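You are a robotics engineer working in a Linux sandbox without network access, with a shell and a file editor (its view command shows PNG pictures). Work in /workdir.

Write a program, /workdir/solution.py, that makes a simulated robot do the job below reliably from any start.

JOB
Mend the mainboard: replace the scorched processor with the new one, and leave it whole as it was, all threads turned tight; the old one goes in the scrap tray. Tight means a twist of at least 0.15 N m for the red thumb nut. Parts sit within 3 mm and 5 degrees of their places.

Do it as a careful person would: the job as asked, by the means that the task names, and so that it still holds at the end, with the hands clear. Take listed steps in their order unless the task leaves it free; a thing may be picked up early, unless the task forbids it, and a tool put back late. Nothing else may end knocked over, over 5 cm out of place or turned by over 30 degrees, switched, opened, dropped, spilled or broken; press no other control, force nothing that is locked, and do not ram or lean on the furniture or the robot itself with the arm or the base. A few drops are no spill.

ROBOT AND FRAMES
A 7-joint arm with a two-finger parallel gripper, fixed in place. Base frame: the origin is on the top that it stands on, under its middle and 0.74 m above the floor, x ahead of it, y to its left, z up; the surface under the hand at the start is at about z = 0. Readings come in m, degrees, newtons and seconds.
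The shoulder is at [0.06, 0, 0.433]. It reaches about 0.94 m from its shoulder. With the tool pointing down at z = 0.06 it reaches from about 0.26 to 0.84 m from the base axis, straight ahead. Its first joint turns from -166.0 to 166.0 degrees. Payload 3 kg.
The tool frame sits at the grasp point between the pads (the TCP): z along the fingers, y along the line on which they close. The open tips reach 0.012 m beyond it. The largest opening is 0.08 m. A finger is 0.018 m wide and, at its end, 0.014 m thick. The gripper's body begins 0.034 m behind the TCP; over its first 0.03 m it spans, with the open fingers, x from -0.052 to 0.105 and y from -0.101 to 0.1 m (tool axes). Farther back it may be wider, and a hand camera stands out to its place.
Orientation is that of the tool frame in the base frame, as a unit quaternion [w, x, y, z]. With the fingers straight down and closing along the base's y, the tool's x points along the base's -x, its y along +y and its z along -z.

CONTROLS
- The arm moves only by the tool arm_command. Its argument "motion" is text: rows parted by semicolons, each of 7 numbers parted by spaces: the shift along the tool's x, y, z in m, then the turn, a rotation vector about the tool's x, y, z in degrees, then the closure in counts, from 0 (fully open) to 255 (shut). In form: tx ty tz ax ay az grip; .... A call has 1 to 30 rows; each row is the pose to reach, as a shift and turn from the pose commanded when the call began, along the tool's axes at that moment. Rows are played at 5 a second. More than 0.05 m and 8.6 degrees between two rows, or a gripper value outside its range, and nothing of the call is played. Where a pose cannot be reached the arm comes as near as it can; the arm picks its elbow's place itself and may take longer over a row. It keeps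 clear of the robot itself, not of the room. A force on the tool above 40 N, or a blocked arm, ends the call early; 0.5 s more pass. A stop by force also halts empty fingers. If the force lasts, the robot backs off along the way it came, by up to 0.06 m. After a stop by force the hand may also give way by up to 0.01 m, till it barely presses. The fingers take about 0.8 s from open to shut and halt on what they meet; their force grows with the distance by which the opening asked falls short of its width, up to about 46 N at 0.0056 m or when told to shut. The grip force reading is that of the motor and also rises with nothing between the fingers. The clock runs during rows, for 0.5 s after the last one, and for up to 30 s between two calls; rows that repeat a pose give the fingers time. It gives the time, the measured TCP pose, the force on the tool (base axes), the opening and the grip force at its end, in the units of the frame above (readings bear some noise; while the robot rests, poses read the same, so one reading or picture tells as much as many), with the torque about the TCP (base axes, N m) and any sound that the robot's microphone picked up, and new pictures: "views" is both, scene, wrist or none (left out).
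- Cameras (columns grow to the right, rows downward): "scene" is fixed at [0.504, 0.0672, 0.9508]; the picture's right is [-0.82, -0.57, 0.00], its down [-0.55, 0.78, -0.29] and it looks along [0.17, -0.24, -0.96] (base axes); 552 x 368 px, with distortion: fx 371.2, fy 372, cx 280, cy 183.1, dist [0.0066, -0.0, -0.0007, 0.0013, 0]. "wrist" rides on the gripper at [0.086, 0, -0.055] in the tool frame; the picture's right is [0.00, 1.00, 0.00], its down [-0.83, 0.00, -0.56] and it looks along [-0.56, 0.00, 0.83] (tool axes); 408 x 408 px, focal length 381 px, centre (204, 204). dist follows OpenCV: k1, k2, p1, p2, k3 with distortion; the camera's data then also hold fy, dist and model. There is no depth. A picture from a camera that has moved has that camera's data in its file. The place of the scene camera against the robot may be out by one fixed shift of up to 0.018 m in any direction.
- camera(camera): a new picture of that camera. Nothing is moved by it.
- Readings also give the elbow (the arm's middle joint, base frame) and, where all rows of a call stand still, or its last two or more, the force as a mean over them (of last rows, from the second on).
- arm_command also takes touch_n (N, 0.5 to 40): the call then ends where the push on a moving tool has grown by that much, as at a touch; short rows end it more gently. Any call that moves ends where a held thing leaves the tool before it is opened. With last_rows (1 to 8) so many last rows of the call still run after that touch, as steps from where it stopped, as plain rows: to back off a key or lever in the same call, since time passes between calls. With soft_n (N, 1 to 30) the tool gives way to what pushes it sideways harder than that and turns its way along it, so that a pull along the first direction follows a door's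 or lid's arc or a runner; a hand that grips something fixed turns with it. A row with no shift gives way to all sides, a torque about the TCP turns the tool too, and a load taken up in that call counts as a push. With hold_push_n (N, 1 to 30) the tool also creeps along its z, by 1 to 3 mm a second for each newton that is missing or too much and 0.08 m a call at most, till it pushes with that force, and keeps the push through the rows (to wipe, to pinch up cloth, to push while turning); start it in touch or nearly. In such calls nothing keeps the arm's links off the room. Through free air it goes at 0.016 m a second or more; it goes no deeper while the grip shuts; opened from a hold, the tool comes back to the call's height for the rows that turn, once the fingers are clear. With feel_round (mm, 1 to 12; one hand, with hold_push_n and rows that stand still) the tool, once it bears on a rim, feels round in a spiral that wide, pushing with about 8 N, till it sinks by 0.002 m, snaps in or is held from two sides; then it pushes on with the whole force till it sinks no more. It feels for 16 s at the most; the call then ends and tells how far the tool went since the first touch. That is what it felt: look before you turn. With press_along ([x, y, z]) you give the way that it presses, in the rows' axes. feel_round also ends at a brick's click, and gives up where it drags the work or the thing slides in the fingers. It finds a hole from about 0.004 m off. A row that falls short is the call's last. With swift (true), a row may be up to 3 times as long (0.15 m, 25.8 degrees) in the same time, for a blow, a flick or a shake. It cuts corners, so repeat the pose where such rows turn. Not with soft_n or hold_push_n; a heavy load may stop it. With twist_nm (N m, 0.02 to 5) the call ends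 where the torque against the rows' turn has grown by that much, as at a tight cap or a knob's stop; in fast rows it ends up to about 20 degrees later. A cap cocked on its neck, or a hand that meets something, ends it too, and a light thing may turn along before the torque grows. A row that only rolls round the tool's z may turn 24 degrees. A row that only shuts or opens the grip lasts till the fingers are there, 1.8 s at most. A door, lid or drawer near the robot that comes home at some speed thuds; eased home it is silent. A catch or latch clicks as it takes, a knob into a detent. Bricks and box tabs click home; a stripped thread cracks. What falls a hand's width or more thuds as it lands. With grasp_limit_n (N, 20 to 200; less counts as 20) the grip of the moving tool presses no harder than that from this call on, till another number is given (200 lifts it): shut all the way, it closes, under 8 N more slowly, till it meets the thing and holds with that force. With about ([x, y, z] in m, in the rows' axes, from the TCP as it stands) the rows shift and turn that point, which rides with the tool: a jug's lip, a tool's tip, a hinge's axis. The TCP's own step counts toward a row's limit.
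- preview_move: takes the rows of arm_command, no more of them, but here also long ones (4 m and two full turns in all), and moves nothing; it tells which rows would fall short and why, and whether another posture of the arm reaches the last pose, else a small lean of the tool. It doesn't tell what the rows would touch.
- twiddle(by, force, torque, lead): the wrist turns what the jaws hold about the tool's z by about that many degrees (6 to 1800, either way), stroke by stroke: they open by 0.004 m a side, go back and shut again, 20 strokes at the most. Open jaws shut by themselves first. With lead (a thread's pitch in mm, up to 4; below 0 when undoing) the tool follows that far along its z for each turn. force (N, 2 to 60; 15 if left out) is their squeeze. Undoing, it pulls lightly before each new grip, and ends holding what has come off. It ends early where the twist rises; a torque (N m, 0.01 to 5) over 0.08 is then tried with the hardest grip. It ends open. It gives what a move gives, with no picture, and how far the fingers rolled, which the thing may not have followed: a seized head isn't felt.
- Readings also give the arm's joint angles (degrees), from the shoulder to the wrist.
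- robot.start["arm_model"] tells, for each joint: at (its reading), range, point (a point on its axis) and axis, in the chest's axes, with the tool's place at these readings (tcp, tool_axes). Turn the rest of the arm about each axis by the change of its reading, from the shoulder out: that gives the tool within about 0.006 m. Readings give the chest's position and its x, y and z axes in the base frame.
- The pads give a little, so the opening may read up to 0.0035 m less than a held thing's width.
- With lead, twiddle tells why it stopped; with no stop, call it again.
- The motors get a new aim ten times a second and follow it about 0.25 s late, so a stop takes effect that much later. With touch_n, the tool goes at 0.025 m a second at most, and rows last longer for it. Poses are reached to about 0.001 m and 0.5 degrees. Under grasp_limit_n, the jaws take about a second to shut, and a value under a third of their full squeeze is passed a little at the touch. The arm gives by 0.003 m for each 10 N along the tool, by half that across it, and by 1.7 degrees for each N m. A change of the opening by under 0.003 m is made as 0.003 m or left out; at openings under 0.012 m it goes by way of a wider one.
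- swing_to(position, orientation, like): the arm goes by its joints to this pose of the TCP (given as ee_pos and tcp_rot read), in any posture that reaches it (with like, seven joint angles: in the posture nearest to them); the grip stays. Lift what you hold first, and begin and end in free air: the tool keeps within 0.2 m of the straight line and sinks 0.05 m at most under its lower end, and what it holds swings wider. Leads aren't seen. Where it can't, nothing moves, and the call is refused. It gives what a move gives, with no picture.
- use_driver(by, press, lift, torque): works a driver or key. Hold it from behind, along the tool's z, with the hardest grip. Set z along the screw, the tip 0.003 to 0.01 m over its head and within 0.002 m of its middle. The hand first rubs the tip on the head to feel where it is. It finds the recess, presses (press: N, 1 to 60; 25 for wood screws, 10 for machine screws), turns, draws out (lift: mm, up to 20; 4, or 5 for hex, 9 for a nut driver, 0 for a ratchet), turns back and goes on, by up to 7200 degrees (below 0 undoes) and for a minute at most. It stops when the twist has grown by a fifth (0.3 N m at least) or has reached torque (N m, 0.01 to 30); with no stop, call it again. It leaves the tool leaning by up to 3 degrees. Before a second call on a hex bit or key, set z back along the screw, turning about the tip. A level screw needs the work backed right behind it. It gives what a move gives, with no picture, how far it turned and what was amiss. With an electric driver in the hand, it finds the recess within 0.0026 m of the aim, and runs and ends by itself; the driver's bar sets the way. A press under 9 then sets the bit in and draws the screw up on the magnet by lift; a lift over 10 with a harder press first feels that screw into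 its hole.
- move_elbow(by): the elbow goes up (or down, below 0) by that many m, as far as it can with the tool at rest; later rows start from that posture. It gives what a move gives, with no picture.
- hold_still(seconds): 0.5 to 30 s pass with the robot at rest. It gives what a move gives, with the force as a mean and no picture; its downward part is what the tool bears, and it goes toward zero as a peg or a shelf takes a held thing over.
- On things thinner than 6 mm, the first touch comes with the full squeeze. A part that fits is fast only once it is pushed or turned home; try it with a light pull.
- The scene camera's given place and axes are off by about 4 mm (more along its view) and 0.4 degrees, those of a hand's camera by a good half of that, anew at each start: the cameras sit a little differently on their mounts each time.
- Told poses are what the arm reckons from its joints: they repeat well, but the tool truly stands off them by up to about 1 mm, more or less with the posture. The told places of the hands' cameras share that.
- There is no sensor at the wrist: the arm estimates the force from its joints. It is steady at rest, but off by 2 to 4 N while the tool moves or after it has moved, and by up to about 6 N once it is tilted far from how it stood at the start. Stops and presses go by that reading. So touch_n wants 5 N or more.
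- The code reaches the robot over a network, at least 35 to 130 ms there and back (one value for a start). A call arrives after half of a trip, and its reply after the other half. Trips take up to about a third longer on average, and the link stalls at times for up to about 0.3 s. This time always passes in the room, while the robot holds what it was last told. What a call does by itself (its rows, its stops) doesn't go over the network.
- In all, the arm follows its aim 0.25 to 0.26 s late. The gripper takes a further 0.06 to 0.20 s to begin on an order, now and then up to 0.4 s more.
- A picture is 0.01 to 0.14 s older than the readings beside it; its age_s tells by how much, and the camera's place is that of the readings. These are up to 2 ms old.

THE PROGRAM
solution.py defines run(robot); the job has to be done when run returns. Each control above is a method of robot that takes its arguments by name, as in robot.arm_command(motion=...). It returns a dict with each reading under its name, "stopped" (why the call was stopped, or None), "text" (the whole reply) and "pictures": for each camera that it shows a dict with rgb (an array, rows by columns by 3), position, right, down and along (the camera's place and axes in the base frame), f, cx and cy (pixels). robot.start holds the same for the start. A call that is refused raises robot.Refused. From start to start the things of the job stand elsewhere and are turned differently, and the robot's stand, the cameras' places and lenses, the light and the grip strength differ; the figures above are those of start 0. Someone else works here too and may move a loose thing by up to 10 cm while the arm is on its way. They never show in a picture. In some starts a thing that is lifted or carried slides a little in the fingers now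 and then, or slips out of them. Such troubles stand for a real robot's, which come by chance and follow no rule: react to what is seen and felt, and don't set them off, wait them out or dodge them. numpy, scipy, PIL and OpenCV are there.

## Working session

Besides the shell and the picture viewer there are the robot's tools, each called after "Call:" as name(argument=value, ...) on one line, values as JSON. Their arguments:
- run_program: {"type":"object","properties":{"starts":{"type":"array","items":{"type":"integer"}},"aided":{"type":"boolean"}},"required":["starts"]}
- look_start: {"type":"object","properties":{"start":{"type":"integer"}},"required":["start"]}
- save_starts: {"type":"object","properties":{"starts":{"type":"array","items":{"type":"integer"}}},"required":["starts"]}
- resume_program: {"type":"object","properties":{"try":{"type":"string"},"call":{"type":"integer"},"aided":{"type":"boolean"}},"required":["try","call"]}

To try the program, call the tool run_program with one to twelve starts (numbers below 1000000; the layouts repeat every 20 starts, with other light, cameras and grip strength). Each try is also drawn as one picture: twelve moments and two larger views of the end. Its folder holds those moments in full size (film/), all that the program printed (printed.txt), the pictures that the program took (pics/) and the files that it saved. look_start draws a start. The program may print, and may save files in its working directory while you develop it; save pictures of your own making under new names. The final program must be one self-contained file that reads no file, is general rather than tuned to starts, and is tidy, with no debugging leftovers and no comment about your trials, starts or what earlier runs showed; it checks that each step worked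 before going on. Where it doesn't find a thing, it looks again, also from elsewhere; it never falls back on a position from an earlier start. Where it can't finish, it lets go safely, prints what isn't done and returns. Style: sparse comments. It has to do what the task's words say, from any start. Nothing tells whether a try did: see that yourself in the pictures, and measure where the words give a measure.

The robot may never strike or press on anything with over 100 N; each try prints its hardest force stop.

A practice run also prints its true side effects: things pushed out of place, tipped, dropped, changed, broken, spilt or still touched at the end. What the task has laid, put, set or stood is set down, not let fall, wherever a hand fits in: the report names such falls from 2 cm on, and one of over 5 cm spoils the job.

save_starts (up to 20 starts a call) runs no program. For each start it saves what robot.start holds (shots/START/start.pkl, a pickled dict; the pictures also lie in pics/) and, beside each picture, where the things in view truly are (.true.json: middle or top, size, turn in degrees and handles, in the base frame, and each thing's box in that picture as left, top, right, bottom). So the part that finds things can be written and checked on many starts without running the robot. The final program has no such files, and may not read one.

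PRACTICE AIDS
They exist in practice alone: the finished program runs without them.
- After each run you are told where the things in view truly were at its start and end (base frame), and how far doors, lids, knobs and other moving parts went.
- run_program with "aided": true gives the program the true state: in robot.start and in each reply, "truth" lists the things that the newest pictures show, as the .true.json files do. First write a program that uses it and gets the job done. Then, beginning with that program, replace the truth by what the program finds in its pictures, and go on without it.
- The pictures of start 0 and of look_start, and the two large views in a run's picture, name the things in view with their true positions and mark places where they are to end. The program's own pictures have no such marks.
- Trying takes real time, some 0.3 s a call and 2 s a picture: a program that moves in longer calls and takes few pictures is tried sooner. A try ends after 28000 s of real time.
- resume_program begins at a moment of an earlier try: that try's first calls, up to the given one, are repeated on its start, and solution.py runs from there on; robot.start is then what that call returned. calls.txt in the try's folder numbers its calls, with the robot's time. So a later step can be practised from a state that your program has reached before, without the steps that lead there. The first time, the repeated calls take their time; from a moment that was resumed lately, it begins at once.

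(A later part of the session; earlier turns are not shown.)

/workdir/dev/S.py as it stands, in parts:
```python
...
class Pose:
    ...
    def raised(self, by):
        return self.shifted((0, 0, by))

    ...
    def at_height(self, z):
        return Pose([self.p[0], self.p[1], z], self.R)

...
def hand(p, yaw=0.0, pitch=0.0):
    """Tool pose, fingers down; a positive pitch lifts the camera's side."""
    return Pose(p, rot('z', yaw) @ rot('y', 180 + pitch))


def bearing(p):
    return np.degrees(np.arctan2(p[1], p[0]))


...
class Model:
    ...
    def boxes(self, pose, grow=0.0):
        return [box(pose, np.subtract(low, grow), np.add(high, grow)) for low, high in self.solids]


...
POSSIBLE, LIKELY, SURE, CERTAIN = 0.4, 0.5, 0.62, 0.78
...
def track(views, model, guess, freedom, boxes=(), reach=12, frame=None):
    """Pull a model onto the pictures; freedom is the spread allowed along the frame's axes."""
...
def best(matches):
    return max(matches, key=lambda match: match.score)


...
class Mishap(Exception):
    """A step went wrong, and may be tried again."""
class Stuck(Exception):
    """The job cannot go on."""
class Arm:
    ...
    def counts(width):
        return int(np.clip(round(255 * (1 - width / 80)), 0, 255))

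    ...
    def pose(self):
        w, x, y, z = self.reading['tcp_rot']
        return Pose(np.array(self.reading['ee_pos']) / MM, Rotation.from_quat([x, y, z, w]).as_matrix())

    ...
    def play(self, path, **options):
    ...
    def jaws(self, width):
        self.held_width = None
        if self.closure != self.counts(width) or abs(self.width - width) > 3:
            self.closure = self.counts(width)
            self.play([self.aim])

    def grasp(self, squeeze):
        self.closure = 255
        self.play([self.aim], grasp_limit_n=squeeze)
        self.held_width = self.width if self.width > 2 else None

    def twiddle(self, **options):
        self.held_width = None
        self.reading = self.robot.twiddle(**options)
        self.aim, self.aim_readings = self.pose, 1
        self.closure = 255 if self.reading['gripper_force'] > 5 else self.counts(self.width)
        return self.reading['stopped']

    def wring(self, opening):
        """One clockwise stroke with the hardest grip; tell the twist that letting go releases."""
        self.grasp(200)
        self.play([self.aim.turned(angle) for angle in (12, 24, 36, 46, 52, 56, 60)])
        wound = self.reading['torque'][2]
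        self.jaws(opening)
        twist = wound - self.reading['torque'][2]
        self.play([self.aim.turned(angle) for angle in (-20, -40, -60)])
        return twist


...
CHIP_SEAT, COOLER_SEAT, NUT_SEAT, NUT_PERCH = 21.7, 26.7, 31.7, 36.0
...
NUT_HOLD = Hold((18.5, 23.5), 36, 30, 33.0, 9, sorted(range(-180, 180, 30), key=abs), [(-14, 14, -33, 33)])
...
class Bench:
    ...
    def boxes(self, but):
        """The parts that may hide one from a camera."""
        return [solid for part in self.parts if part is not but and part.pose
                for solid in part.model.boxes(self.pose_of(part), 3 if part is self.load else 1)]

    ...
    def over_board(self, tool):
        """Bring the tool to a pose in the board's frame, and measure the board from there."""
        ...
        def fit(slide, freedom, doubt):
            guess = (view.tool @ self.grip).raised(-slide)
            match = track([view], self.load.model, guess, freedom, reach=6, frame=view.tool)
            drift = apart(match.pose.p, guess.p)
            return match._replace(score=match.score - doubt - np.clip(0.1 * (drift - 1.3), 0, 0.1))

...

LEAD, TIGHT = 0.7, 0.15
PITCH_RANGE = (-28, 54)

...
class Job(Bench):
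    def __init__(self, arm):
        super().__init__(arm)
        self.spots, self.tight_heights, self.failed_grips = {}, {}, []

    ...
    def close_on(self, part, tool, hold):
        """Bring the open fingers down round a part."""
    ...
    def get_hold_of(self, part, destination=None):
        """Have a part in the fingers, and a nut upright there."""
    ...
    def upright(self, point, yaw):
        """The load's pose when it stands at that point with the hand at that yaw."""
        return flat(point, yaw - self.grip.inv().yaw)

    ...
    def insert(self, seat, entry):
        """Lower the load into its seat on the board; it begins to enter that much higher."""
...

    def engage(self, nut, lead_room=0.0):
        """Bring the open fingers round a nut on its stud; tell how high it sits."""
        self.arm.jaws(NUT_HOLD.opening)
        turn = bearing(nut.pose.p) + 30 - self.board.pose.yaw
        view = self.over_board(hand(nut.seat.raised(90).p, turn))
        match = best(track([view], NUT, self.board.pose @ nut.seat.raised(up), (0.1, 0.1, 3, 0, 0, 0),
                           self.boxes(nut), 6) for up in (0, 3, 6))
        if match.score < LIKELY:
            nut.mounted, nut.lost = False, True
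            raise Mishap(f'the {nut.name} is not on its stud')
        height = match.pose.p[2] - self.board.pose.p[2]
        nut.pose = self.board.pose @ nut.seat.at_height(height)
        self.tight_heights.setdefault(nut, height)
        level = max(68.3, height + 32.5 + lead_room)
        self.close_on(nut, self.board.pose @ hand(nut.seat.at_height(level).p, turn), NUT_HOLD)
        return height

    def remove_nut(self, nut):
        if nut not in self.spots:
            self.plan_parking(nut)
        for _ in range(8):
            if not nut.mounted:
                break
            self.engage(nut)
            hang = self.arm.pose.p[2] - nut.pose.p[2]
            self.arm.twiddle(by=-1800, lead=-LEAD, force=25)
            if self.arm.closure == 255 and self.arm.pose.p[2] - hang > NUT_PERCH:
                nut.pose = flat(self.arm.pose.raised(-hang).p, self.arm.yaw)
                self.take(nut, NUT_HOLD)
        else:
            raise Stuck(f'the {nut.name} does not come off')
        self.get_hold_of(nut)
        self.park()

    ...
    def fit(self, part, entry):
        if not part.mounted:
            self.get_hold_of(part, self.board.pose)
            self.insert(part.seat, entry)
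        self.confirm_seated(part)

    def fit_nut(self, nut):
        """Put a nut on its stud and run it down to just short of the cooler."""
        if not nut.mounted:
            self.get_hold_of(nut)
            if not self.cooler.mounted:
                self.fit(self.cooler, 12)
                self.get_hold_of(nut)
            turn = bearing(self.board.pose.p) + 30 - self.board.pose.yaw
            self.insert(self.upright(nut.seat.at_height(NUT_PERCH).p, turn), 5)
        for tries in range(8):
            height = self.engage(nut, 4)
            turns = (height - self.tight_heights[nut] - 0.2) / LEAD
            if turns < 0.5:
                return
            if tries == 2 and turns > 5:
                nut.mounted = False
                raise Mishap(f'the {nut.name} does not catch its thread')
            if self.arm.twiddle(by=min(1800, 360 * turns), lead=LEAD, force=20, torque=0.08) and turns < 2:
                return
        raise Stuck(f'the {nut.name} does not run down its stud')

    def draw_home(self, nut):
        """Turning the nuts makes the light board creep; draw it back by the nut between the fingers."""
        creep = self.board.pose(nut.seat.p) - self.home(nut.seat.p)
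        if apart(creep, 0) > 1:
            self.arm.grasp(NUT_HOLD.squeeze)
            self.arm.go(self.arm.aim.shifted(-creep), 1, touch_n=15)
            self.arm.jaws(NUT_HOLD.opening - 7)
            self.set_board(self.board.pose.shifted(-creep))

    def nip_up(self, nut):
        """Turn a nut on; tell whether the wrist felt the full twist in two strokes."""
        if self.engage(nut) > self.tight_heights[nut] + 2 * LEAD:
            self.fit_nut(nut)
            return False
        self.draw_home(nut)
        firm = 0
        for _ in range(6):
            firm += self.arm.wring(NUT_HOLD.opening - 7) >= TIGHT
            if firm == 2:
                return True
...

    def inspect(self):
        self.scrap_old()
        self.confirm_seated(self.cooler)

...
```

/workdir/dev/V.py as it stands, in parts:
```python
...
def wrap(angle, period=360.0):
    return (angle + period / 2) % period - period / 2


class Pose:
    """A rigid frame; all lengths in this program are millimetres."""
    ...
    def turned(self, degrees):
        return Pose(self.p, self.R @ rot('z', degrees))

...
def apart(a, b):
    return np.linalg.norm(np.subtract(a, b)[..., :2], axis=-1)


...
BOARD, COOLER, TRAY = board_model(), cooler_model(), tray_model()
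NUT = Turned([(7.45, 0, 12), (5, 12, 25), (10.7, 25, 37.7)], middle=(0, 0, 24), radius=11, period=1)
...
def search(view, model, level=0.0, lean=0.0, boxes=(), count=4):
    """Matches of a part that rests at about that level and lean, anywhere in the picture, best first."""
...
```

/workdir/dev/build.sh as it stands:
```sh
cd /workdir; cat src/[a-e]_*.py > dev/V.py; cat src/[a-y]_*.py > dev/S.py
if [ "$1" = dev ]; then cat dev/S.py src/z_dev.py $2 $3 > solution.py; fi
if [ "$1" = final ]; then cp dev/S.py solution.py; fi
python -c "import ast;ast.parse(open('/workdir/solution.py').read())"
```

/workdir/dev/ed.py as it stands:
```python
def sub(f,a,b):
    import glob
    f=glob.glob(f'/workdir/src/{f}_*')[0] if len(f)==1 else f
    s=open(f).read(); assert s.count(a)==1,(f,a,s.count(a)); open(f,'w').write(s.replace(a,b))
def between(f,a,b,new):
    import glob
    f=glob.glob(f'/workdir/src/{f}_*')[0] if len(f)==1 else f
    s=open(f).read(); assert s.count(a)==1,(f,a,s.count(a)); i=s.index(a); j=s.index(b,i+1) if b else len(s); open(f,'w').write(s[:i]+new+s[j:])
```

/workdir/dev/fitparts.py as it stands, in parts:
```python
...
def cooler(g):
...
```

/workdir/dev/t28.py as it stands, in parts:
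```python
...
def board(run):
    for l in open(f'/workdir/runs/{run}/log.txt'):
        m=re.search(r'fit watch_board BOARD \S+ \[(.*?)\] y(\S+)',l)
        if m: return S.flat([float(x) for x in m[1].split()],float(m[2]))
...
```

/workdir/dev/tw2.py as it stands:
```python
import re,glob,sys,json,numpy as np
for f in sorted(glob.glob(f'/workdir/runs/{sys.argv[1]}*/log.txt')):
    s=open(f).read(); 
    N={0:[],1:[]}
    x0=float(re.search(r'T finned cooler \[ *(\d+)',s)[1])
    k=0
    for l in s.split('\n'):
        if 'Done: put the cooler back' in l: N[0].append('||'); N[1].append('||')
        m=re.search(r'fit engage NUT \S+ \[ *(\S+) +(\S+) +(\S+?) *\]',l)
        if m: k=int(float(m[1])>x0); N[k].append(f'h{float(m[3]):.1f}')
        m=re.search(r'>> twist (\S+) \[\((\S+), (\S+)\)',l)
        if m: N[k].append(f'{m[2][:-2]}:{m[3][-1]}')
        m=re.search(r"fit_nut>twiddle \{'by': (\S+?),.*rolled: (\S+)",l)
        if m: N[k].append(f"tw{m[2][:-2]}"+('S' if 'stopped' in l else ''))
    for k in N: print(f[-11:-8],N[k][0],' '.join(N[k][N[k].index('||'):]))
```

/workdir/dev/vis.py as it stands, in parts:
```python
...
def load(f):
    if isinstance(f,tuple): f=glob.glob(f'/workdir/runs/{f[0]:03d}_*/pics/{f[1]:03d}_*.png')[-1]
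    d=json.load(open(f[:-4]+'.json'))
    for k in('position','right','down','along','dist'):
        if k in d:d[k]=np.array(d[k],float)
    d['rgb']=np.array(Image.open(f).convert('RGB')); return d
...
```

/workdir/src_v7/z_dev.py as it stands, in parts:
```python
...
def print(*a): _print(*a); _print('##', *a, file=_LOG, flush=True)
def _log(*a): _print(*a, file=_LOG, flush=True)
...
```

```bash
cd /workdir/dev; cat x_tq.py | head -40; grep STEP ../runs/024_start217/log.txt | tr '\n' ' '; python tw2.py 023 | sed -E 's/ -?[0-9]+:[0-9]//g' | cut -c1-70; grep "fit_nut>twiddle" ../runs/024_start217/log.txt | cut -c1-260; grep "remove_nut>twiddle" ../runs/024_start21[0-3]/log.txt | sed -E 's/.*rolled/rolled/' | cut -c1-100
```

```text
def _exp(self):
    a=self.arm; r=a.robot
    self.engage(self.nuts[0])
    def T(n=6):
        out=[a.reading['torque'][2]]
        for _ in range(n):
            a.play([a.aim]); out.append(a.reading['torque'][2])
        return out
    print('rest',T(8))
    x=r.hold_still(seconds=2); print(x['text'][:600].replace('\n',' | '))
    print('cam',[r.r.camera(camera='wrist').get('torque') for _ in range(2)])
    for k in range(6):
        a.grasp(200)
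        a.play([a.aim.turned(angle) for angle in (12, 24, 36, 46, 52, 56, 60)])
        w=T() if k<4 else [r.hold_still(seconds=1)['torque'][2] for _ in range(3)]
        a.jaws(29); o=T() if k<4 else [r.hold_still(seconds=1)['torque'][2] for _ in range(3)]
        a.play([a.aim.turned(angle) for angle in (-20, -40, -60)])
        print('W',w,'O',o,round(np.mean(w)-np.mean(o),3))
    for lim in (0.15,0.2,0.25,0.3,0.4,0.5):
        a.grasp(200); s=a.aim
        a.play([a.aim.turned(angle) for angle in range(3,61,3)],twist_nm=lim,touch_n=40)
        print('lim',lim,round(wrap(a.pose.yaw-s.yaw)),a.reading['torque'][2],(a.reading['stopped'] or '')[:90])
        a.aim=a.pose; a.jaws(29); a.go(s)
    a.jaws(29)
    for lim in (0.08,0.12,0.16):
        s=a.aim; a.play([a.aim.turned(angle) for angle in range(3,61,3)],twist_nm=lim,touch_n=40)
        print('free lim',lim,round(wrap(a.pose.yaw-s.yaw)),(a.reading['stopped'] or '')[:60]); a.aim=a.pose; a.go(s)
    for tq in (0.2,0.3):
        a.twiddle(by=120,lead=0.7,torque=tq); print('tw',tq,[l[:300] for l in a.reading['text'].split('\n') if not l.startswith(('chest','elbow','truth','time','ee_pos','tcp_rot','joint','width'))])
Job.steps = lambda self: [('survey', self.survey), ('exp', lambda: _exp(self))]
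==== STEP 0 at call 0 ==== STEP 1 at call 14 ==== STEP 2 at call 58 ==== STEP 3 at call 97 ==== STEP 4 at call 118 ==== STEP 5 at call 147 ==== STEP 6 at call 171 ==== STEP 7 at call 189 ==== STEP 8 at call 224 ==== STEP 9 at call 260 ==== STEP 10 at call 391 ==== STEP 11 at call 399 ==== STEP 11 at call 399 ==== STEP 11 at call 399 200 h31.6 || h36.3 tw1070 h33.9 tw769 h32.2 tw239 h31.8 h31.8 h31.0 h3
200 h31.3 || h36.2 tw1060 h33.8 tw881 h31.9 h31.8 h31.6 h31.1
201 h31.4 || h36.2 tw1070 h33.7 tw891 h31.8 h31.7 h31.3
201 h31.4 || h36.2 tw1060 h33.9 tw1060 h31.5 h31.5 h31.4 h31.4
202 h31.6 || h36.5 tw890 h34.5 tw1070 h32.0 h32.1 h31.2 h31.1
202 h31.7 || h36.5 tw1060 h34.2 tw881 h32.1 h32.0 h31.4 h31.3
203 h31.2 || h36.0 tw901 h34.1 tw901 h32.0 tw328 h31.3 h31.3 h30.5 h30
203 h31.3 || h36.0 tw891 h34.1 tw1070 h31.7 h31.8 h31.3
204 h31.5 || h36.6 tw1070 h34.0 tw1070 h31.6 h31.6 h31.5
204 h31.5 || h36.5 tw1060 h34.2 tw640 h32.7 tw440S h31.6 h31.6
205 h31.4 || h36.3 tw1070 h34.1 tw1070 h31.5 h31.5 h31.4
205 h31.5 || h36.3 tw1060 h33.9 tw1060 h31.5 h31.4 h31.5
206 h31.2 || h36.4 tw901 h34.3 tw1080 h31.7 h31.6 h31.2 h31.2 h31.2
206 h31.5 || h36.3 tw771 h34.7 tw1070 h32.3 tw284 h31.7 h31.6 h31.6
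207 h31.4 || h36.2 tw1070 h34.0 tw1070 h31.4 h31.4 h31.2
207 h31.4 || h36.3 tw881 h34.2 tw880 h32.3 tw346 h31.5 h31.6 h31.4
208 h31.4 || h36.2 tw1080 h33.8 tw1080 h31.5 h31.5 h30.6 h30.6
208 h31.2 || h36.0 tw1070 h33.7 tw891 h31.7 h31.5 h31.2
209 h31.4 || h36.3 tw891 h34.4 tw1070 h31.9 h31.9 h31.3
209 h31.6 || h36.6 tw881 h34.5 tw1060 h32.1 tw188 h31.8 h31.8 h31.7
214 h31.2 || h36.1 tw1080 h33.8 tw1080 h31.1 h31.4 h31.1
214 h31.2 || h36.0 tw891 h34.0 tw590 h32.7 tw648 h31.3 h31.3 h31.3
219 h31.5 || h36.4 tw881 h34.4 tw798S h32.4 tw364 h31.8 h31.7 h31.5
219 h31.4 || h36.2 tw1040 h34.0 tw861 h32.0 tw213 h31.7 h31.6 h31.5
209 t788 fit_nut>twiddle {'by': 1800, 'lead': 0.7, 'force': 20, 'torque': 0.08} [ 579.9 -302.6   70.5] y-168.1 tl0.9 F[-0.1, 0.5, 0.6] Tz-0.14 w32.9/0.0 q3,7 -28,108 fingers rolled: 1070.0 | strokes: 7
217 t865 fit_nut>twiddle {'by': np.float64(1179.5415090836534), 'lead': 0.7, 'force': 20, 'torque': 0.08} [ 579.5 -301.5   68.2] y-168.1 tl0.7 F[0.0, 0.8, 0.6] Tz-0.07 w34.4/0.1 q3,7 -29,108 fingers rolled: 1070.0 | strokes: 7
245 t978 fit_nut>twiddle {'by': 1800, 'lead': 0.7, 'force': 20, 'torque': 0.08} [ 679.3 -302.    70.8] y-154.7 tl0.7 F[-0.8, 0.8, 0.8] Tz-0.09 w34.4/0.2 q3,7 -27,109 fingers rolled: 1060.0 | strokes: 7
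253 t1053 fit_nut>twiddle {'by': np.float64(1167.9620610453785), 'lead': 0.7, 'force': 20, 'torque': 0.08} [ 679.5 -302.    69. ] y-154.5 tl0.8 F[0.9, 1.0, 0.7] Tz-0.13 w34.4/0.1 q3,7 -26,108 fingers rolled: 881.0 | strokes: 8
rolled: -921.0 | strokes: 7
rolled: -930.0 | strokes: 6
rolled: -390.0 | strokes: 3 | stopped: it has come off its thread and is still held
rolled: -921.0 | strokes: 7
rolled: -920.0 | strokes: 6
rolled: -380.0 | strokes: 3 | stopped: it has come off its thread and is still held
rolled: -911.0 | strokes: 7
rolled: -910.0 | strokes: 6
rolled: -370.0 | strokes: 3 | stopped: it has come off its thread and is still held
rolled: -901.0 | strokes: 7
rolled: -900.0 | strokes: 6
rolled: -540.0 | strokes: 4 | stopped: it has come off its thread and is still held
rolled: -911.0 | strokes: 7
rolled: -920.0 | strokes: 6
rolled: -380.0 | strokes: 3 | stopped: it has come off its thread and is still held
rolled: -911.0 | strokes: 7
rolled: -910.0 | strokes: 6
rolled: -370.0 | strokes: 3 | stopped: it has come off its thread and is still held
rolled: -731.0 | strokes: 6
rolled: -920.0 | strokes: 6
rolled: -560.0 | strokes: 4 | stopped: it has come off its thread and is still held
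rolled: -721.0 | strokes: 6
rolled: -910.0 | strokes: 6
rolled: -550.0 | strokes: 4 | stopped: it has come off its thread and is still held
```

```bash
cd /workdir/dev; python - <<'EOF'
import json
st=json.load(open('/workdir/runs/024_start217/states.json'))['260']
open('x_mode.py','w').write('''
_ST=%r
def _restore(self):
    self.arm.mount=np.array(_ST['mount'])
    for p in self.parts+[self.board,self.tray]:
        f,m=_ST['parts'][p.name]; p.pose=Pose(f[1],np.array(f[2])); p.mounted=m
    self.home=self.board.pose
def _exp(self):
    _restore(self)
    a=self.arm; A,B=self.nuts; tot={A:2140,B:1941}
    def truth():
        T=a.robot.r.camera(camera='wrist')['truth']; a.robot.n+=1
        y=[x['yaw'] for x in T if x['name']=='red thumb nut' and apart(np.array(x['centre'])*1e3,a.aim.p)<10][0]
        return y,' '.join(f"{x['name'][0]}{x['foot_top_z'][0]*1e3:.0f}/{x['foot_top_z'][1]*1e3:.0f}" for x in T if x['name'] in('processor','finned cooler'))
    def to(nut,goal,n=9):
        h=self.engage(nut); y,s=truth(); out=[nut.name[0],f'h{h:.2f}',s,tot[nut]]
        for _ in range(n):
            d=np.clip(goal-tot[nut],-60,60)
            if abs(d)<4: break
            a.grasp(200); a.play([a.aim.turned(d*k/60) for k in (12,24,36,46,52,56,60)]); w=a.reading['torque'][2]
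            a.jaws(29); w-=a.reading['torque'][2]; a.play([a.aim.turned(-d*k/3) for k in (1,2,3)])
            y2,s=truth(); e=wrap(y-y2); tot[nut]+=round(e); y=y2; out.append(f'{tot[nut]}:{w:.2f}')
            if abs(e)<8 and abs(d)>30: break
        print(*out)
    for b in (2090,2060,2030,2000,1970,1940):
        to(B,b); to(A,2600)
        if tot[A]>2400: break
        to(A,2100)
    to(B,2600)
    to(B,2000); to(A,2000); to(B,2120); to(A,2600); to(B,2600); to(A,2600)
Job.steps = lambda self: [('exp', lambda: _exp(self))]
'''%st)
EOF
sh build.sh dev dev/x_mode.py
```

```text
(no output)
```

Call:
resume_program(try="024_start217", call=260, aided=true)

```text
start 217: the program ran to its end; ended at 1067 s after 0 calls; force stops 0; side effects: none; picture: runs/025_start217/film.png
truly, at the start (base frame, m): processor middle [0.725, -0.135, 0.018], turned 180.0 degrees; finned cooler middle [0.63, -0.303, 0.04], turned -180.0 degrees; red thumb nut middle [0.68, -0.303, 0.051], turned -180.0 degrees; red thumb nut middle [0.58, -0.303, 0.051], turned -180.0 degrees; scrap tray top [0.591, -0.126, 0.004], turned 121.0 degrees; scrap tray middle [0.591, -0.126, 0.011], turned 121.0 degrees; chip stand middle [0.725, -0.135, 0.008], turned 180.0 degrees; fuse rest middle [0.37, -0.19, 0.005], turned 180.0 degrees; mainboard middle [0.63, -0.295, 0.02], turned 180.0 degrees; white triac carton middle [0.835, -0.17, 0.009], turned -90.0 degrees; ring choke middle [0.3, -0.225, 0.007], turned 180.0 degrees
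truly, at the end (base frame, m): finned cooler middle [0.629, -0.301, 0.04], turned -180.0 degrees; red thumb nut middle [0.679, -0.302, 0.051], turned 35.0 degrees; scorched processor middle [0.592, -0.127, 0.007], turned -59.0 degrees; scrap tray top [0.592, -0.127, 0.004], turned 121.0 degrees; mainboard middle [0.629, -0.294, 0.02], turned 180.0 degrees; orange fuse carton middle [0.835, -0.3, 0.009], turned -90.0 degrees; chip stand middle [0.725, -0.135, 0.008], turned -180.0 degrees; scrap tray middle [0.592, -0.127, 0.011], turned 121.0 degrees; white triac carton middle [0.835, -0.17, 0.009], turned -90.0 degrees; blue mailer right inner wall middle [0.929, -0.209, 0.002], turned to 0.0 degrees (shut 90.0, open 0.0); leaflet middle [0.66, -0.589, 0.133], turned 180.0 degrees; blue mailer right wall top middle [0.962, -0.209, 0.002], turned to 0.0 degrees (shut 90.0, open 0.0); cartridge fuse middle [0.37, -0.213, 0.011], turned -180.0 degrees; blue mailer right back ear middle [1.005, -0.295, 0.002], turned to 0.0 degrees (shut 90.0, open 0.0); fuse rest middle [0.37, -0.19, 0.005], turned 180.0 degrees; blue mailer right outer wall middle [0.996, -0.209, 0.002], turned to -0.0 degrees (shut 90.0, open 0.0)
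truly, parts that move: blue mailer right inner wall turns from 90 (shut) to 0 (open) degrees: 0 at the start, 0 to 0 on the way, 0 at the end; blue mailer right wall top turns from 90 (shut) to 0 (open) degrees: 0 at the start, 0 to 0 on the way, 0 at the end; blue mailer right lid wing turns from 90 (shut) to 0 (open) degrees: 0 at the start, 0 to 0 on the way, 0 at the end; blue mailer right back ear turns from 90 (shut) to 0 (open) degrees: 0 at the start, 0 to 0 on the way, 0 at the end; blue mailer right outer wall turns from 90 (shut) to 0 (open) degrees: -0 at the start, -0 to -0 on the way, -0 at the end; blue mailer right front ear turns from 90 (shut) to 0 (open) degrees: -0 at the start, -0 to -0 on the way, -0 at the end
```

```bash
cd /workdir; grep -v '^$' runs/025*/printed.txt | head -40
```

```text
Traceback (most recent call last):
  File "solution.py", line 1657, in run
    _run(spy)
    ~~~~^^^^^
  File "solution.py", line 1566, in run
    job = Job(Arm(robot))
              ~~~^^^^^^^
  File "solution.py", line 704, in __init__
    self.camera = self.pose.inv() @ View(robot.start['pictures']['wrist']).told
                                         ~~~~~~~~~~~~~~~~~~~~~~~^^^^^^^^^
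KeyError: 'wrist'
```

```bash
cd /workdir/dev; cat >> x_mode.py <<'EOF'
def _setup(spy):
    spy.start=dict(spy.start,pictures=spy.r.camera(camera='wrist')['pictures']); spy.n+=1
EOF
sh build.sh dev dev/x_mode.py
```

```text
(no output)
```

Call:
resume_program(try="024_start217", call=260, aided=true)

```text
start 217: the program ran to its end; ended at 1676 s after 509 calls; force stops 0; side effects: none; picture: runs/026_start217/film.png
truly, at the start (base frame, m): processor middle [0.725, -0.135, 0.018], turned 180.0 degrees; finned cooler middle [0.63, -0.303, 0.04], turned -180.0 degrees; red thumb nut middle [0.68, -0.303, 0.051], turned -180.0 degrees; red thumb nut middle [0.58, -0.303, 0.051], turned -180.0 degrees; scrap tray top [0.591, -0.126, 0.004], turned 121.0 degrees; scrap tray middle [0.591, -0.126, 0.011], turned 121.0 degrees; chip stand middle [0.725, -0.135, 0.008], turned 180.0 degrees; fuse rest middle [0.37, -0.19, 0.005], turned 180.0 degrees; mainboard middle [0.63, -0.295, 0.02], turned 180.0 degrees; white triac carton middle [0.835, -0.17, 0.009], turned -90.0 degrees; ring choke middle [0.3, -0.225, 0.007], turned 180.0 degrees
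truly, at the end (base frame, m): finned cooler middle [0.627, -0.299, 0.04], turned 179.0 degrees; red thumb nut middle [0.678, -0.301, 0.051], turned 151.0 degrees; red thumb nut middle [0.578, -0.298, 0.05], turned -60.0 degrees; scorched processor middle [0.592, -0.127, 0.007], turned -59.0 degrees; scrap tray top [0.592, -0.127, 0.004], turned 121.0 degrees; mainboard middle [0.628, -0.292, 0.02], turned 179.0 degrees; scrap tray middle [0.592, -0.127, 0.011], turned 121.0 degrees; cartridge fuse middle [0.37, -0.213, 0.011], turned -180.0 degrees; chip stand middle [0.725, -0.135, 0.008], turned -180.0 degrees; leaflet middle [0.66, -0.589, 0.133], turned 180.0 degrees; fuse rest middle [0.37, -0.19, 0.005], turned 180.0 degrees; cartridge fuse middle [0.37, -0.169, 0.011], turned -180.0 degrees; orange fuse carton middle [0.835, -0.3, 0.009], turned -90.0 degrees; dimmer cover middle [0.297, -0.395, 0.041], turned 180.0 degrees; white triac carton middle [0.835, -0.17, 0.009], turned -90.0 degrees; ring choke middle [0.3, -0.225, 0.007], turned 180.0 degrees
truly, parts that move: blue mailer right inner wall turns from 90 (shut) to 0 (open) degrees: 0 at the start, 0 to 0 on the way, 0 at the end; blue mailer right wall top turns from 90 (shut) to 0 (open) degrees: 0 at the start, 0 to 0 on the way, 0 at the end; blue mailer right back ear turns from 90 (shut) to 0 (open) degrees: 0 at the start, 0 to 0 on the way, 0 at the end; blue mailer right outer wall turns from 90 (shut) to 0 (open) degrees: -0 at the start, -0 to -0 on the way, -0 at the end
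```

```bash
cd /workdir; grep -v '^$' runs/026*/printed.txt | head -40
```

```text
s h32.24 f27/54 1941 2001:-0.10 2062:-0.01 2089:-0.05
f h31.49 p22/27 f27/54 2140 2200:-0.02 2246:0.07 2252:0.18
f h31.21 p22/27 f26/54 2252 2200:-0.06 2140:0.14 2100:-0.01
s h31.87 f27/54 2089 2060:0.01
f h31.49 p22/27 f27/54 2100 2160:-0.01 2220:0.23 2259:0.22 2265:0.11
f h31.24 p22/27 f26/54 2265 2217:-0.13 2157:-0.03 2099:0.13
s h31.96 f27/54 2060 2030:0.03
f h31.62 p22/27 f27/54 2099 2159:0.01 2219:-0.04 2271:0.22 2277:0.34
f h31.16 p22/27 f26/54 2277 2218:0.00 2158:-0.02 2100:0.02
s h31.96 f27/54 2030 2000:0.01
f h31.59 p22/27 f27/54 2100 2160:0.10 2220:0.04 2276:0.17 2289:0.17 2293:0.22
f h31.09 p22/27 f26/54 2293 2236:-0.03 2176:0.03 2116:0.00 2099:-0.01
s h32.05 f27/54 2000 1970:0.03
f h31.53 p22/27 f27/54 2099 2159:0.04 2220:0.07 2280:0.01 2340:-0.02 2400:0.13 2460:-0.02 2512:0.31 2531:0.32 2537:0.24
s h32.09 f26/54 1970 2028:0.17 2087:0.36 2140:0.28 2163:0.40 2170:0.18
s h31.64 f26/54 2170 2118:-0.12 2061:-0.10 2001:-0.16
f h30.53 p21/27 f26/54 2537 2509:-0.13 2449:-0.02 2390:-0.05 2329:0.03 2269:0.03 2210:0.01 2149:0.00 2089:0.03 2030:0.01
s h31.98 f27/54 2001 2061:-0.08 2120:0.03
f h31.71 p22/27 f27/54 2030 2091:0.03 2151:0.01 2211:0.29 2236:0.09 2241:0.21
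s h31.71 f26/54 2120 2173:0.25 2180:0.24
f h31.31 p22/27 f26/54 2241 2241:0.37
Done: exp
```

```bash
cd /workdir/dev; cat > tw3.py <<'EOF'
import re,glob,sys,numpy as np
R=[];E=[]
for f in sorted(sum((glob.glob(f'/workdir/runs/{a}*/log.txt') for a in sys.argv[1:]),[])):
    s=open(f).read()
    x0=float(re.search(r'fit watch_board BOARD \S+ \[ *(\S+)',s)[1])
    h0={};tot={0:0,1:0};last={};phase=0
    for l in s.split('\n'):
        if 'Done: put the cooler back' in l: phase=1
        if 'Done: screw on the second' in l: phase=2
        m=re.search(r'fit watch_board BOARD \S+ \[ *(\S+) +(\S+) +(\S+?) *\]',l)
        if m: bz=float(m[3])
        m=re.search(r'fit engage NUT \S+ \[ *(\S+) +(\S+) +(\S+?) *\]',l)
        if m:
            k=int(float(m[1])>x0); h=float(m[3])-bz; h0.setdefault(k,h); last[k]=h-h0[k]
            if phase==1: R.append((tot[k],h-h0[k],k,int(f.split('start')[1].split('/')[0])))
        m=re.search(r"(fit_nut|run_down)>twiddle.*rolled: (\S+)",l)
        if m: tot[k]+=float(m[2])
    E.append((f[-20:-8],round(tot[0]),round(tot[1]),round(last[0],2),round(last[1],2),round(last[0]+last[1],2)))
R=np.array(R); p=np.polyfit(R[:,0],R[:,1],1); r=R[:,1]-np.polyval(p,R[:,0])
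print('lead',-p[0]*360,'zero',-p[1]/p[0],'sd',r.std(),np.percentile(r,[0,5,50,95,100]).round(2))
for lo,hi in((0,1),(1,1500),(1500,2050),(2050,3000)):
    m=(R[:,0]>=lo)&(R[:,0]<hi); z=R[m,0]+R[m,1]*450; print(lo,m.sum(),z.mean().round(),z.std().round(),z.min().round(),z.max().round())
print(R[abs(r)>.3].round(2))
print(' '.join(f'{e[0][-3:]}:{e[1]},{e[2]}:{e[5]}' for e in sorted(E,key=lambda e:e[5])))
EOF
python tw3.py 021 023 024
```

```text
lead 0.8067556227687438 zero 2165.2155542342075 sd 0.0955994931472132 [-0.3  -0.15 -0.    0.16  0.29]
0 72 2178.0 44.0 2047.0 2313.0
1 73 2186.0 42.0 2078.0 2282.0
1500 49 2156.0 40.0 2065.0 2244.0
2050 41 2168.0 40.0 2081.0 2246.0
[[  0.     4.55   1.   210.  ]]
202:1960,1941:-0.94 239:1941,1911:-0.86 211:1941,1921:-0.85 208:2160,1961:-0.8 200:2078,1941:-0.79 210:1981,1961:-0.79 217:2140,1941:-0.79 118:2060,1941:-0.76 114:1980,1961:-0.73 203:2130,1961:-0.68 227:2140,1941:-0.66 216:2184,1941:-0.42 117:1840,2114:-0.23 106:2160,2140:-0.22 116:2172,2084:-0.18 112:2140,2144:-0.11 113:1841,2120:-0.11 205:2140,2120:-0.11 104:1961,2145:-0.1 207:2140,2107:-0.09 201:1961,2120:-0.08 214:2160,2129:-0.08 212:2166,2120:-0.05 206:1981,2125:-0.03 215:2140,2141:-0.03 218:1961,1940:-0.02 119:1941,2080:-0.01 121:2140,2126:0.01 209:1961,2129:0.02 219:2043,2114:0.06 206:2144,2096:0.07 108:1981,2122:0.09 204:2140,2140:0.1 222:2140,2120:0.11 213:2140,2120:0.13 115:1961,2130:0.22
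```

```bash
cd /workdir; for s in 227 215; do grep -m1 "fit watch_board" runs/024_start$s/log.txt | cut -c1-75; awk '/Done: screw on the second/{f=1} f' runs/024_start$s/log.txt | grep -E "watch_board|draw_home>(grasp|jaws)|draw_home \{" | sed -E 's/tighten>nip_up>//; s/\{[^}]*\}//; s/ Tz.*//; s/ tl[0-9.]*//; s/ +/ /g; s/ d \[.*//; s/fit watch_board BOARD//' | cut -c1-100; done
```

```text
      fit watch_board BOARD 0.98/267 [ 579.52 -252.47   -0.18] y0.05 tl0.0 
  0.97/263 [ 577.6 -250.95 -0.18] y-0.24
273 t1100 draw_home>grasp [ 527.8 -251.1 67.9] y4.6 F[1.0, -0.5, 1.3]
274 t1101 draw_home [ 527.8 -251.1 67.9] y4.6 F[-6.7, 3.9, 4.8]
275 t1103 draw_home>jaws [ 527.7 -251.1 67.8] y4.6 F[1.2, -0.6, 1.2]
  0.97/203 [ 577.78 -251.91 -0.18] y0.17
312 t1149 draw_home>grasp [ 627.8 -252.3 68.6] y8.5 F[0.5, -0.2, 1.2]
313 t1150 draw_home [ 627.8 -252.3 68.6] y8.5 F[-6.6, 1.6, 3.9]
314 t1152 draw_home>jaws [ 627.8 -252.3 68.6] y8.5 F[0.1, 0.1, 1.2]
  0.98/269 [ 578.15 -251.99 -0.18] y0.02
336 t1181 draw_home>grasp [ 528. -251.9 68.1] y4.2 F[-0.1, 0.6, 2.1]
337 t1182 draw_home [ 528.1 -251.9 68.1] y4.2 F[-4.3, 0.6, 3.5]
338 t1185 draw_home>jaws [ 528. -251.9 68. ] y4.2 F[0.1, -0.9, 1.0]
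  0.97/197 [ 576.61 -251.48 -0.18] y-1.77
365 t1219 draw_home>grasp [ 626.3 -253.4 68.3] y6.4 F[0.7, -0.9, 0.6]
366 t1221 draw_home [ 626.3 -253.4 68.3] y6.4 F[-7.5, -0.5, 3.7]
367 t1223 draw_home>jaws [ 626.3 -253.5 68.2] y6.4 F[0.5, -0.2, 0.7]
  0.98/291 [ 577.14 -251.06 -0.18] y-1.57
384 t1246 draw_home>grasp [ 527.5 -249.3 68.1] y4.9 F[1.5, -0.7, 2.5]
385 t1248 draw_home [ 527.6 -249.6 68.2] y5.0 F[-4.6, 4.7, 5.7]
386 t1249 draw_home>jaws [ 527.6 -249.6 68.1] y5.0 F[1.6, -1.0, 2.2]
  0.93/175 [ 576.81 -250.93 -0.18] y-2.28
      fit watch_board BOARD 0.96/280 [ 630.54 -252.87    0.05] y0.10 tl0.0 
  0.96/275 [ 625.76 -253.08 0.05] y0.97
391 t1329 draw_home>grasp [ 575.5 -253.7 68.6] y6.5 F[0.1, 0.0, 0.4]
392 t1331 draw_home [ 577. -254.3 68.4] y6.5 F[2.4, -0.9, -0.2]
393 t1332 draw_home>jaws [ 576.3 -253.8 68.3] y6.5 F[0.9, 0.5, -0.7]
  0.97/178 [ 627.01 -253.39 0.05] y1.05
410 t1353 draw_home>grasp [ 676.9 -252.2 67.7] y9.6 F[-0.6, 0.8, 0.3]
411 t1355 draw_home [ 677.6 -252.4 68. ] y9.6 F[-9.2, 3.6, 5.4]
412 t1356 draw_home>jaws [ 677.5 -252.4 67.9] y9.6 F[-0.5, 0.5, 0.3]
  0.95/283 [ 628.63 -253.77 0.05] y0.54
434 t1385 draw_home>grasp [ 578.7 -253.5 68.7] y5.8 F[0.3, -0.1, -0.6]
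435 t1386 draw_home [ 578.8 -253.5 68.7] y5.7 F[-4.2, 0.2, 1.2]
436 t1387 draw_home>jaws [ 580.5 -252.2 68.6] y5.7 F[0.3, -1.1, -1.4]
  0.97/176 [ 627.81 -253.11 0.05] y-0.41
453 t1412 draw_home>grasp [ 677.5 -253. 68.8] y8.6 F[-1.4, -1.1, 1.5]
454 t1413 draw_home [ 677.6 -253.1 68.7] y8.5 F[-8.1, -1.3, 2.9]
455 t1415 draw_home>jaws [ 677.6 -253. 68.7] y8.4 F[-0.7, -1.2, 1.0]
  0.89/180 [ 628.26 -252.78 0.05] y-0.70
```

```bash
cd /workdir/dev; cat > tw4.py <<'EOF'
import re,glob,sys,numpy as np
np.set_printoptions(suppress=True,precision=3,linewidth=200)
R=[]
for f in sorted(sum((glob.glob(f'/workdir/runs/{a}*/log.txt') for a in sys.argv[1:]),[])):
    L=open(f).read().split('\n'); last=None
    for i,l in enumerate(L):
        if 'engage>close_on' in l: last=None
        m=re.search(r'>> twist (\S+) \[\((\S+),',l)
        if m:
            y=float(m[2]); F=[np.array(eval(re.search(r'F(\[.*?\])',L[j])[1])) for j in (i-3,i-2)]
            g=float(re.search(r'w\S+/(\S+)',L[i-3])[1]); yaw=np.radians(float(re.search(r' y(\S+)',L[i-3])[1]))
            d=F[0]-F[1]; c,s=np.cos(yaw),np.sin(yaw)
            if last is not None and abs((last-y+180)%360-180)<12: R.append((float(m[1]),c*d[0]+s*d[1],-s*d[0]+c*d[1],d[2],g))
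            last=y
R=np.array(R); print(len(R),R.mean(0),R.std(0)); print(np.corrcoef(R.T)[0])
for k in (1,2,3,4):
    o=np.argsort(R[:,k]); print(k,[(R[j,k].mean().round(1).item(),R[j,0].mean().round(2).item()) for j in np.array_split(o,7)])
EOF
python tw4.py 021 023 024
```

```text
212 [ 0.184  0.331 -1.248  0.567 42.265] [0.105 1.326 1.869 1.048 3.485]
[ 1.     0.124  0.261 -0.321 -0.142]
1 [(-1.7, 0.17), (-0.5, 0.18), (-0.2, 0.19), (0.2, 0.16), (0.7, 0.17), (1.3, 0.2), (2.5, 0.22)]
2 [(-4.0, 0.16), (-2.8, 0.12), (-2.1, 0.2), (-1.2, 0.18), (-0.5, 0.2), (0.3, 0.21), (1.7, 0.21)]
3 [(-0.8, 0.22), (-0.1, 0.21), (0.1, 0.2), (0.3, 0.2), (0.7, 0.19), (1.3, 0.14), (2.4, 0.14)]
4 [(36.7, 0.23), (39.3, 0.17), (41.0, 0.18), (42.3, 0.16), (43.9, 0.19), (45.5, 0.18), (47.5, 0.17)]
```

```bash
cd /workdir/dev; python - <<'EOF'
from ed import *
sub('i','''LEAD, TIGHT = 0.7, 0.15
''','''LEAD, TIGHT = 0.8, 0.15
WHOLE_THREAD, SNUG = 6 * 360, 45  # degrees that a nut has left to turn
''')
sub('i','self.spots, self.tight_heights, self.failed_grips = {}, {}, []','self.spots, self.tight_heights, self.to_turn, self.failed_grips = {}, {}, {}, []')
between('i','    def engage(self','    def remove_nut(','''    def gauge(self, nut):
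        """Look at a nut on its stud; tell how many degrees it is short of where it first sat."""
        self.arm.jaws(NUT_HOLD.opening)
        view = self.over_board(hand(nut.seat.raised(90).p, bearing(nut.pose.p) + 30 - self.board.pose.yaw))
        match = best(track([view], NUT, self.board.pose @ nut.seat.raised(up), (0.1, 0.1, 3, 0, 0, 0),
                           self.boxes(nut), 6) for up in (0, 3, 6))
        if match.score < LIKELY:
            nut.mounted, nut.lost = False, True
            raise Mishap(f'the {nut.name} is not on its stud')
        height = match.pose.p[2] - self.board.pose.p[2]
        nut.pose = self.board.pose @ nut.seat.at_height(height)
        return 360 * (height - self.tight_heights.setdefault(nut, height)) / LEAD

    def engage(self, nut, shift=(0, 0, 0)):
        """Bring the open fingers round the head of a nut that has just been gauged."""
        tool = hand(nut.pose.raised(32.5).p + shift, bearing(nut.pose.p) + 30)
        self.close_on(nut, tool.at_height(max(tool.p[2], self.board.pose.p[2] + 68.3)), NUT_HOLD)

''')
sub('i','''            self.engage(nut)
            hang =''','''            self.gauge(nut)
            self.engage(nut)
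            hang =''')
between('i','    def fit_nut(self','    def inspect(','''    def fit_nut(self, nut):
        if not nut.mounted:
            self.get_hold_of(nut)
            if not self.cooler.mounted:
                self.fit(self.cooler, 12)
                self.get_hold_of(nut)
            turn = bearing(self.board.pose.p) + 30 - self.board.pose.yaw
            self.to_turn[nut] = WHOLE_THREAD
            self.insert(self.upright(nut.seat.at_height(NUT_PERCH).p, turn), 5)
        self.run_down(nut)

    def run_down(self, nut):
        """Turn a nut till it is snug, so that tightening the other one cannot cock the cooler.

        The count of turns is finer than the picture, which overrules it only when they disagree.
        Each grip drags the board a little, so it is aimed toward where the board belongs.
        """
        for tries in range(8):
            miscount = self.gauge(nut) - self.to_turn[nut]
            self.to_turn[nut] += miscount if abs(miscount) > 170 else 0.15 * miscount
            angle = self.to_turn[nut] - SNUG
            if abs(angle) < 25:
                return
            if tries == 2 and angle > WHOLE_THREAD - 360:
                nut.mounted = False
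                raise Mishap(f'the {nut.name} does not catch its thread')
            creep = self.board.pose(nut.seat.p) - self.home(nut.seat.p)
            self.engage(nut, (0, 0, 4) - np.clip(2 * creep, -1, 1))
            stopped, rolled = self.arm.twiddle(min(angle, 1800), LEAD, force=20, torque=0.08)
            self.to_turn[nut] -= rolled
            if stopped and abs(rolled) < 30 and angle < 360:
                return
        raise Stuck(f'the {nut.name} does not run down its stud')

    def nip_up(self, nut):
        """Turn a nut on; tell whether the wrist felt the full twist in two strokes."""
        self.to_turn[nut] = self.gauge(nut)
        if self.to_turn[nut] > 360:
            self.run_down(nut)
            return False
        self.engage(nut)
        firm = 0
        for _ in range(6):
            firm += self.arm.wring(NUT_HOLD.opening - 7) >= TIGHT
            if firm == 2:
                return True
        return False

    def nip_up_both(self):
        """Take the nuts in turn till each has been found tight twice."""
        found = dict.fromkeys(self.nuts, 0)
        for nut in self.nuts * 6:
            if not nut.mounted:
                self.fit_nut(nut)
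            if found[nut] < 2:
                found[nut] += self.nip_up(nut)
        if min(found.values()) < 2:
            raise Stuck('the full twist was not felt at both nuts')

    def tighten(self):
        """Nuts that end deeper than they first sat have drawn the cooler down askew, and are eased off."""
        for again in (False, True, True):
            for nut in self.nuts if again else ():
                self.run_down(nut)
            self.nip_up_both()
            self.to_turn = {nut: self.gauge(nut) for nut in self.nuts}
            if sum(self.to_turn.values()) > -210:
                return
        raise Stuck('the nuts are tight, but sit deeper than they did')

''')
sub('i',"self.arm.twiddle(by=-1800, lead=-LEAD, force=25)","self.arm.twiddle(-1800, LEAD, force=25)")
between('g','    def twiddle(','    def wring(','''    def twiddle(self, angle, lead, **options):
        """Turn a nut along its thread; tell why that ended early, and how far the fingers rolled."""
        self.held_width = None
        self.reading = self.robot.twiddle(by=angle, lead=np.copysign(lead, angle), **options)
        self.aim, self.aim_readings = self.pose, 1
        self.closure = 255 if self.reading['gripper_force'] > 5 else self.counts(self.width)
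        return self.reading['stopped'], self.reading['fingers rolled']

''')
EOF
grep -rn "fingers rolled" --include=*.py . .. | grep -v "^./S.py\|solution.py" | head -5; grep -h "dict_keys\|keys" ../runs/00[2-8]*/printed.txt | head -3
```

```text
../src/g_arm.py:128:        """Turn a nut along its thread; tell why that ended early, and how far the fingers rolled."""
../src/g_arm.py:133:        return self.reading['stopped'], self.reading['fingers rolled']
dict_keys(['stopped', 'text', 'time', 'ee_pos', 'tcp_rot', 'force', 'torque', 'width', 'gripper_force', 'joint angles', 'elbow', 'chest position', 'chest axes', 'truth', 'pictures', 'arm_model'])
```

```bash
cd /workdir/dev; python - <<'EOF'
s=open('x_mode.py').read()
s=s[:s.index('def _exp')]+'''def _exp(self):
    _restore(self); A,B=self.nuts; z=self.board.pose.p[2]
    self.tight_heights={A:31.42-z,B:31.62-z}; self.to_turn={A:20,B:219}
Job.steps = lambda self: [('exp', lambda: _exp(self)),('tighten',self.tighten)]
'''+s[s.index('def _setup'):]
open('x_mode2.py','w').write(s)
z=open('../src/z_dev.py').read()
z=z.replace("_J = []\n","""_gauge = Job.gauge
def _gauge2(self, nut):
    g = _gauge(self, nut); _log(f'   >> gauge {nut.name[0]} {g:.0f} count {self.to_turn.get(nut, 0):.0f}'); return g
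Job.gauge = _gauge2
_J = []
""")
open('../src/z_dev.py','w').write(z)
EOF
cat > tw.py <<'EOF'
import re,glob,sys,numpy as np
for f in sorted(glob.glob(f'/workdir/runs/{sys.argv[1]}*/log.txt')):
    s=open(f).read(); s=s[max(0,s.find('Done: put the cooler back')):]
    out=[];P=''
    for l in s.split('\n'):
        m=re.search(r'>> twist (\S+) \[(\((\S+),)?',l)
        if m: out.append(f'{round(float(m[1])*100)}'+(f'@{m[3][:-2]}' if m[3] else ''))
        m=re.search(r'>> gauge (\S+) (\S+) count (\S+)',l)
        if m: out.append(f'|{m[1]}{m[2]}')
        m=re.search(r"twiddle.*rolled: (\S+)",l)
        if m: out.append(f"tw{m[1][:-2]}"+('S' if 'stopped' in l else ''))
        m=re.search(r'T processor.*\[0.0(\d+), 0.0(\d+)\]',l)
        if m: P=f'P{m[1]}/{m[2]}'
    print(f[-11:-8],' '.join(out),P)
EOF
sh build.sh dev dev/x_mode2.py
```

```text
(no output)
```

Call:
resume_program(try="024_start217", call=260, aided=true)

```text
start 217: the program ran to its end; ended at 1557 s after 347 calls; force stops 0; side effects: none; picture: runs/027_start217/film.png
truly, at the start (base frame, m): processor middle [0.725, -0.135, 0.018], turned 180.0 degrees; finned cooler middle [0.63, -0.303, 0.04], turned -180.0 degrees; red thumb nut middle [0.68, -0.303, 0.051], turned -180.0 degrees; red thumb nut middle [0.58, -0.303, 0.051], turned -180.0 degrees; scrap tray top [0.591, -0.126, 0.004], turned 121.0 degrees; scrap tray middle [0.591, -0.126, 0.011], turned 121.0 degrees; chip stand middle [0.725, -0.135, 0.008], turned 180.0 degrees; fuse rest middle [0.37, -0.19, 0.005], turned 180.0 degrees; mainboard middle [0.63, -0.295, 0.02], turned 180.0 degrees; white triac carton middle [0.835, -0.17, 0.009], turned -90.0 degrees; ring choke middle [0.3, -0.225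, 0.007], turned 180.0 degrees
truly, at the end (base frame, m): finned cooler middle [0.627, -0.3, 0.04], turned 177.0 degrees; red thumb nut middle [0.677, -0.301, 0.05], turned 138.0 degrees; red thumb nut middle [0.577, -0.296, 0.05], turned 26.0 degrees; scorched processor middle [0.592, -0.127, 0.007], turned -59.0 degrees; scrap tray top [0.592, -0.127, 0.004], turned 121.0 degrees; mainboard middle [0.628, -0.291, 0.02], turned 177.0 degrees; orange fuse carton middle [0.835, -0.3, 0.009], turned -90.0 degrees; chip stand middle [0.725, -0.135, 0.008], turned -180.0 degrees; scrap tray middle [0.592, -0.127, 0.011], turned 121.0 degrees; white triac carton middle [0.835, -0.17, 0.009], turned -90.0 degrees; leaflet middle [0.66, -0.589, 0.133], turned 180.0 degrees; blue mailer right inner wall middle [0.929, -0.209, 0.002], turned to 0.0 degrees (shut 90.0, open 0.0); blue mailer right wall top middle [0.962, -0.209, 0.002], turned to 0.0 degrees (shut 90.0, open 0.0); cartridge fuse middle [0.37, -0.213, 0.011], turned -180.0 degrees; fuse rest middle [0.37, -0.19, 0.005], turned 180.0 degrees; blue mailer right back ear middle [1.005, -0.295, 0.002], turned to 0.0 degrees (shut 90.0, open 0.0)
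truly, parts that move: blue mailer right inner wall turns from 90 (shut) to 0 (open) degrees: 0 at the start, 0 to 0 on the way, 0 at the end; blue mailer right wall top turns from 90 (shut) to 0 (open) degrees: 0 at the start, 0 to 0 on the way, 0 at the end; blue mailer right back ear turns from 90 (shut) to 0 (open) degrees: 0 at the start, 0 to 0 on the way, 0 at the end; blue mailer right outer wall turns from 90 (shut) to 0 (open) degrees: -0 at the start, -0 to -0 on the way, -0 at the end
```

```bash
cd /workdir; grep -v '^$' runs/027*/printed.txt | head -20; python dev/tw.py 027; grep twiddle runs/027*/log.txt | cut -c1-330
```

```text
Done: exp
Stopped: the nuts are tight, but sit deeper than they did. Not done: tighten
217 |f31 2@-23 -11@-83 -9@-144 -1@157 9@96 30@38 |s268 17@-25 7@-84 21@-143 |f-382 29@37 23@35 |s10 22@158 37@141 |f-327 13@35 30@34 0@34 12@34 35@33 |f-373 |s-0 |f-356 tw-1S |s21 tw-1S |f-357 6@33 14@33 12@32 28@32 -14@32 -4@31 |s-50 53@140 31@140 |f-319 11@31 25@30 31@30 |s-9 53@140 41@140 |f-355 2@30 7@29 32@29 41@29 |f-352 |s-33 |f-343 tw-1S |s-14 tw0S |f-365 37@28 45@28 |s21 44@139 2@139 23@139 |f-345 36@27 27@26 |s-55 39@138 27@138 |f-378 |s-51 
132 t1244 tighten>twiddle {'by': np.float64(-415.72856294469943), 'lead': np.float64(-0.8), 'force': 20, 'torque': 0.08} [ 580.9 -299.6   68.2] y5.0 tl0.1 F[0.7, 0.7, 0.3] Tz-0.07 w34.0/0.1 q3,7 0,-34 fingers rolled: -1.0 | strokes: 2 | stopped: the twist at the wrist rose to the torque asked for
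139 t1266 tighten>twiddle {'by': np.float64(-41.81684513263676), 'lead': np.float64(-0.8), 'force': 20, 'torque': 0.08} [ 680.3 -301.3   67.7] y6.8 tl0.2 F[-0.2, 0.3, 0.6] Tz-0.23 w34.0/0.0 q3,7 1,-32 fingers rolled: -1.0 | strokes: 2 | stopped: the twist at the wrist rose to the torque asked for
265 t1437 tighten>twiddle {'by': np.float64(-395.9521868311298), 'lead': np.float64(-0.8), 'force': 20, 'torque': 0.08} [ 580.1 -298.1   68. ] y3.2 tl0.1 F[-0.2, -0.8, 0.3] Tz-0.1 w34.0/0.0 q3,7 0,-33 fingers rolled: -1.0 | strokes: 2 | stopped: the twist at the wrist rose to the torque asked for
272 t1459 tighten>twiddle {'by': np.float64(-75.53911802721927), 'lead': np.float64(-0.8), 'force': 20, 'torque': 0.08} [ 679.8 -301.    68.6] y5.7 tl0.1 F[-0.1, 0.2, 0.5] Tz-0.18 w34.0/0.1 q3,7 1,-31 fingers rolled: 0.0 | strokes: 2 | stopped: the twist at the wrist rose to the torque asked for
```

```bash
cd /workdir/dev; python - <<'EOF'
from ed import *
between('g','    def twiddle(','        self.aim, self.aim_readings = self.pose, 1\n        self.closure = 255 if','''    def twiddle(self, angle, lead):
        """Turn a nut along its thread; tell why that ended early, and how far the fingers rolled."""
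        options = dict(lead=lead, force=20, torque=0.08) if angle > 0 else dict(lead=-lead, force=25)
        self.held_width = None
        self.reading = self.robot.twiddle(by=float(angle), **options)
''')
sub('i',"self.arm.twiddle(-1800, LEAD, force=25)","self.arm.twiddle(-1800, LEAD)")
sub('i',"self.arm.twiddle(min(angle, 1800), LEAD, force=20, torque=0.08)","self.arm.twiddle(min(angle, 1800), LEAD)")
EOF
sh build.sh dev dev/x_mode2.py
```

```text
(no output)
```

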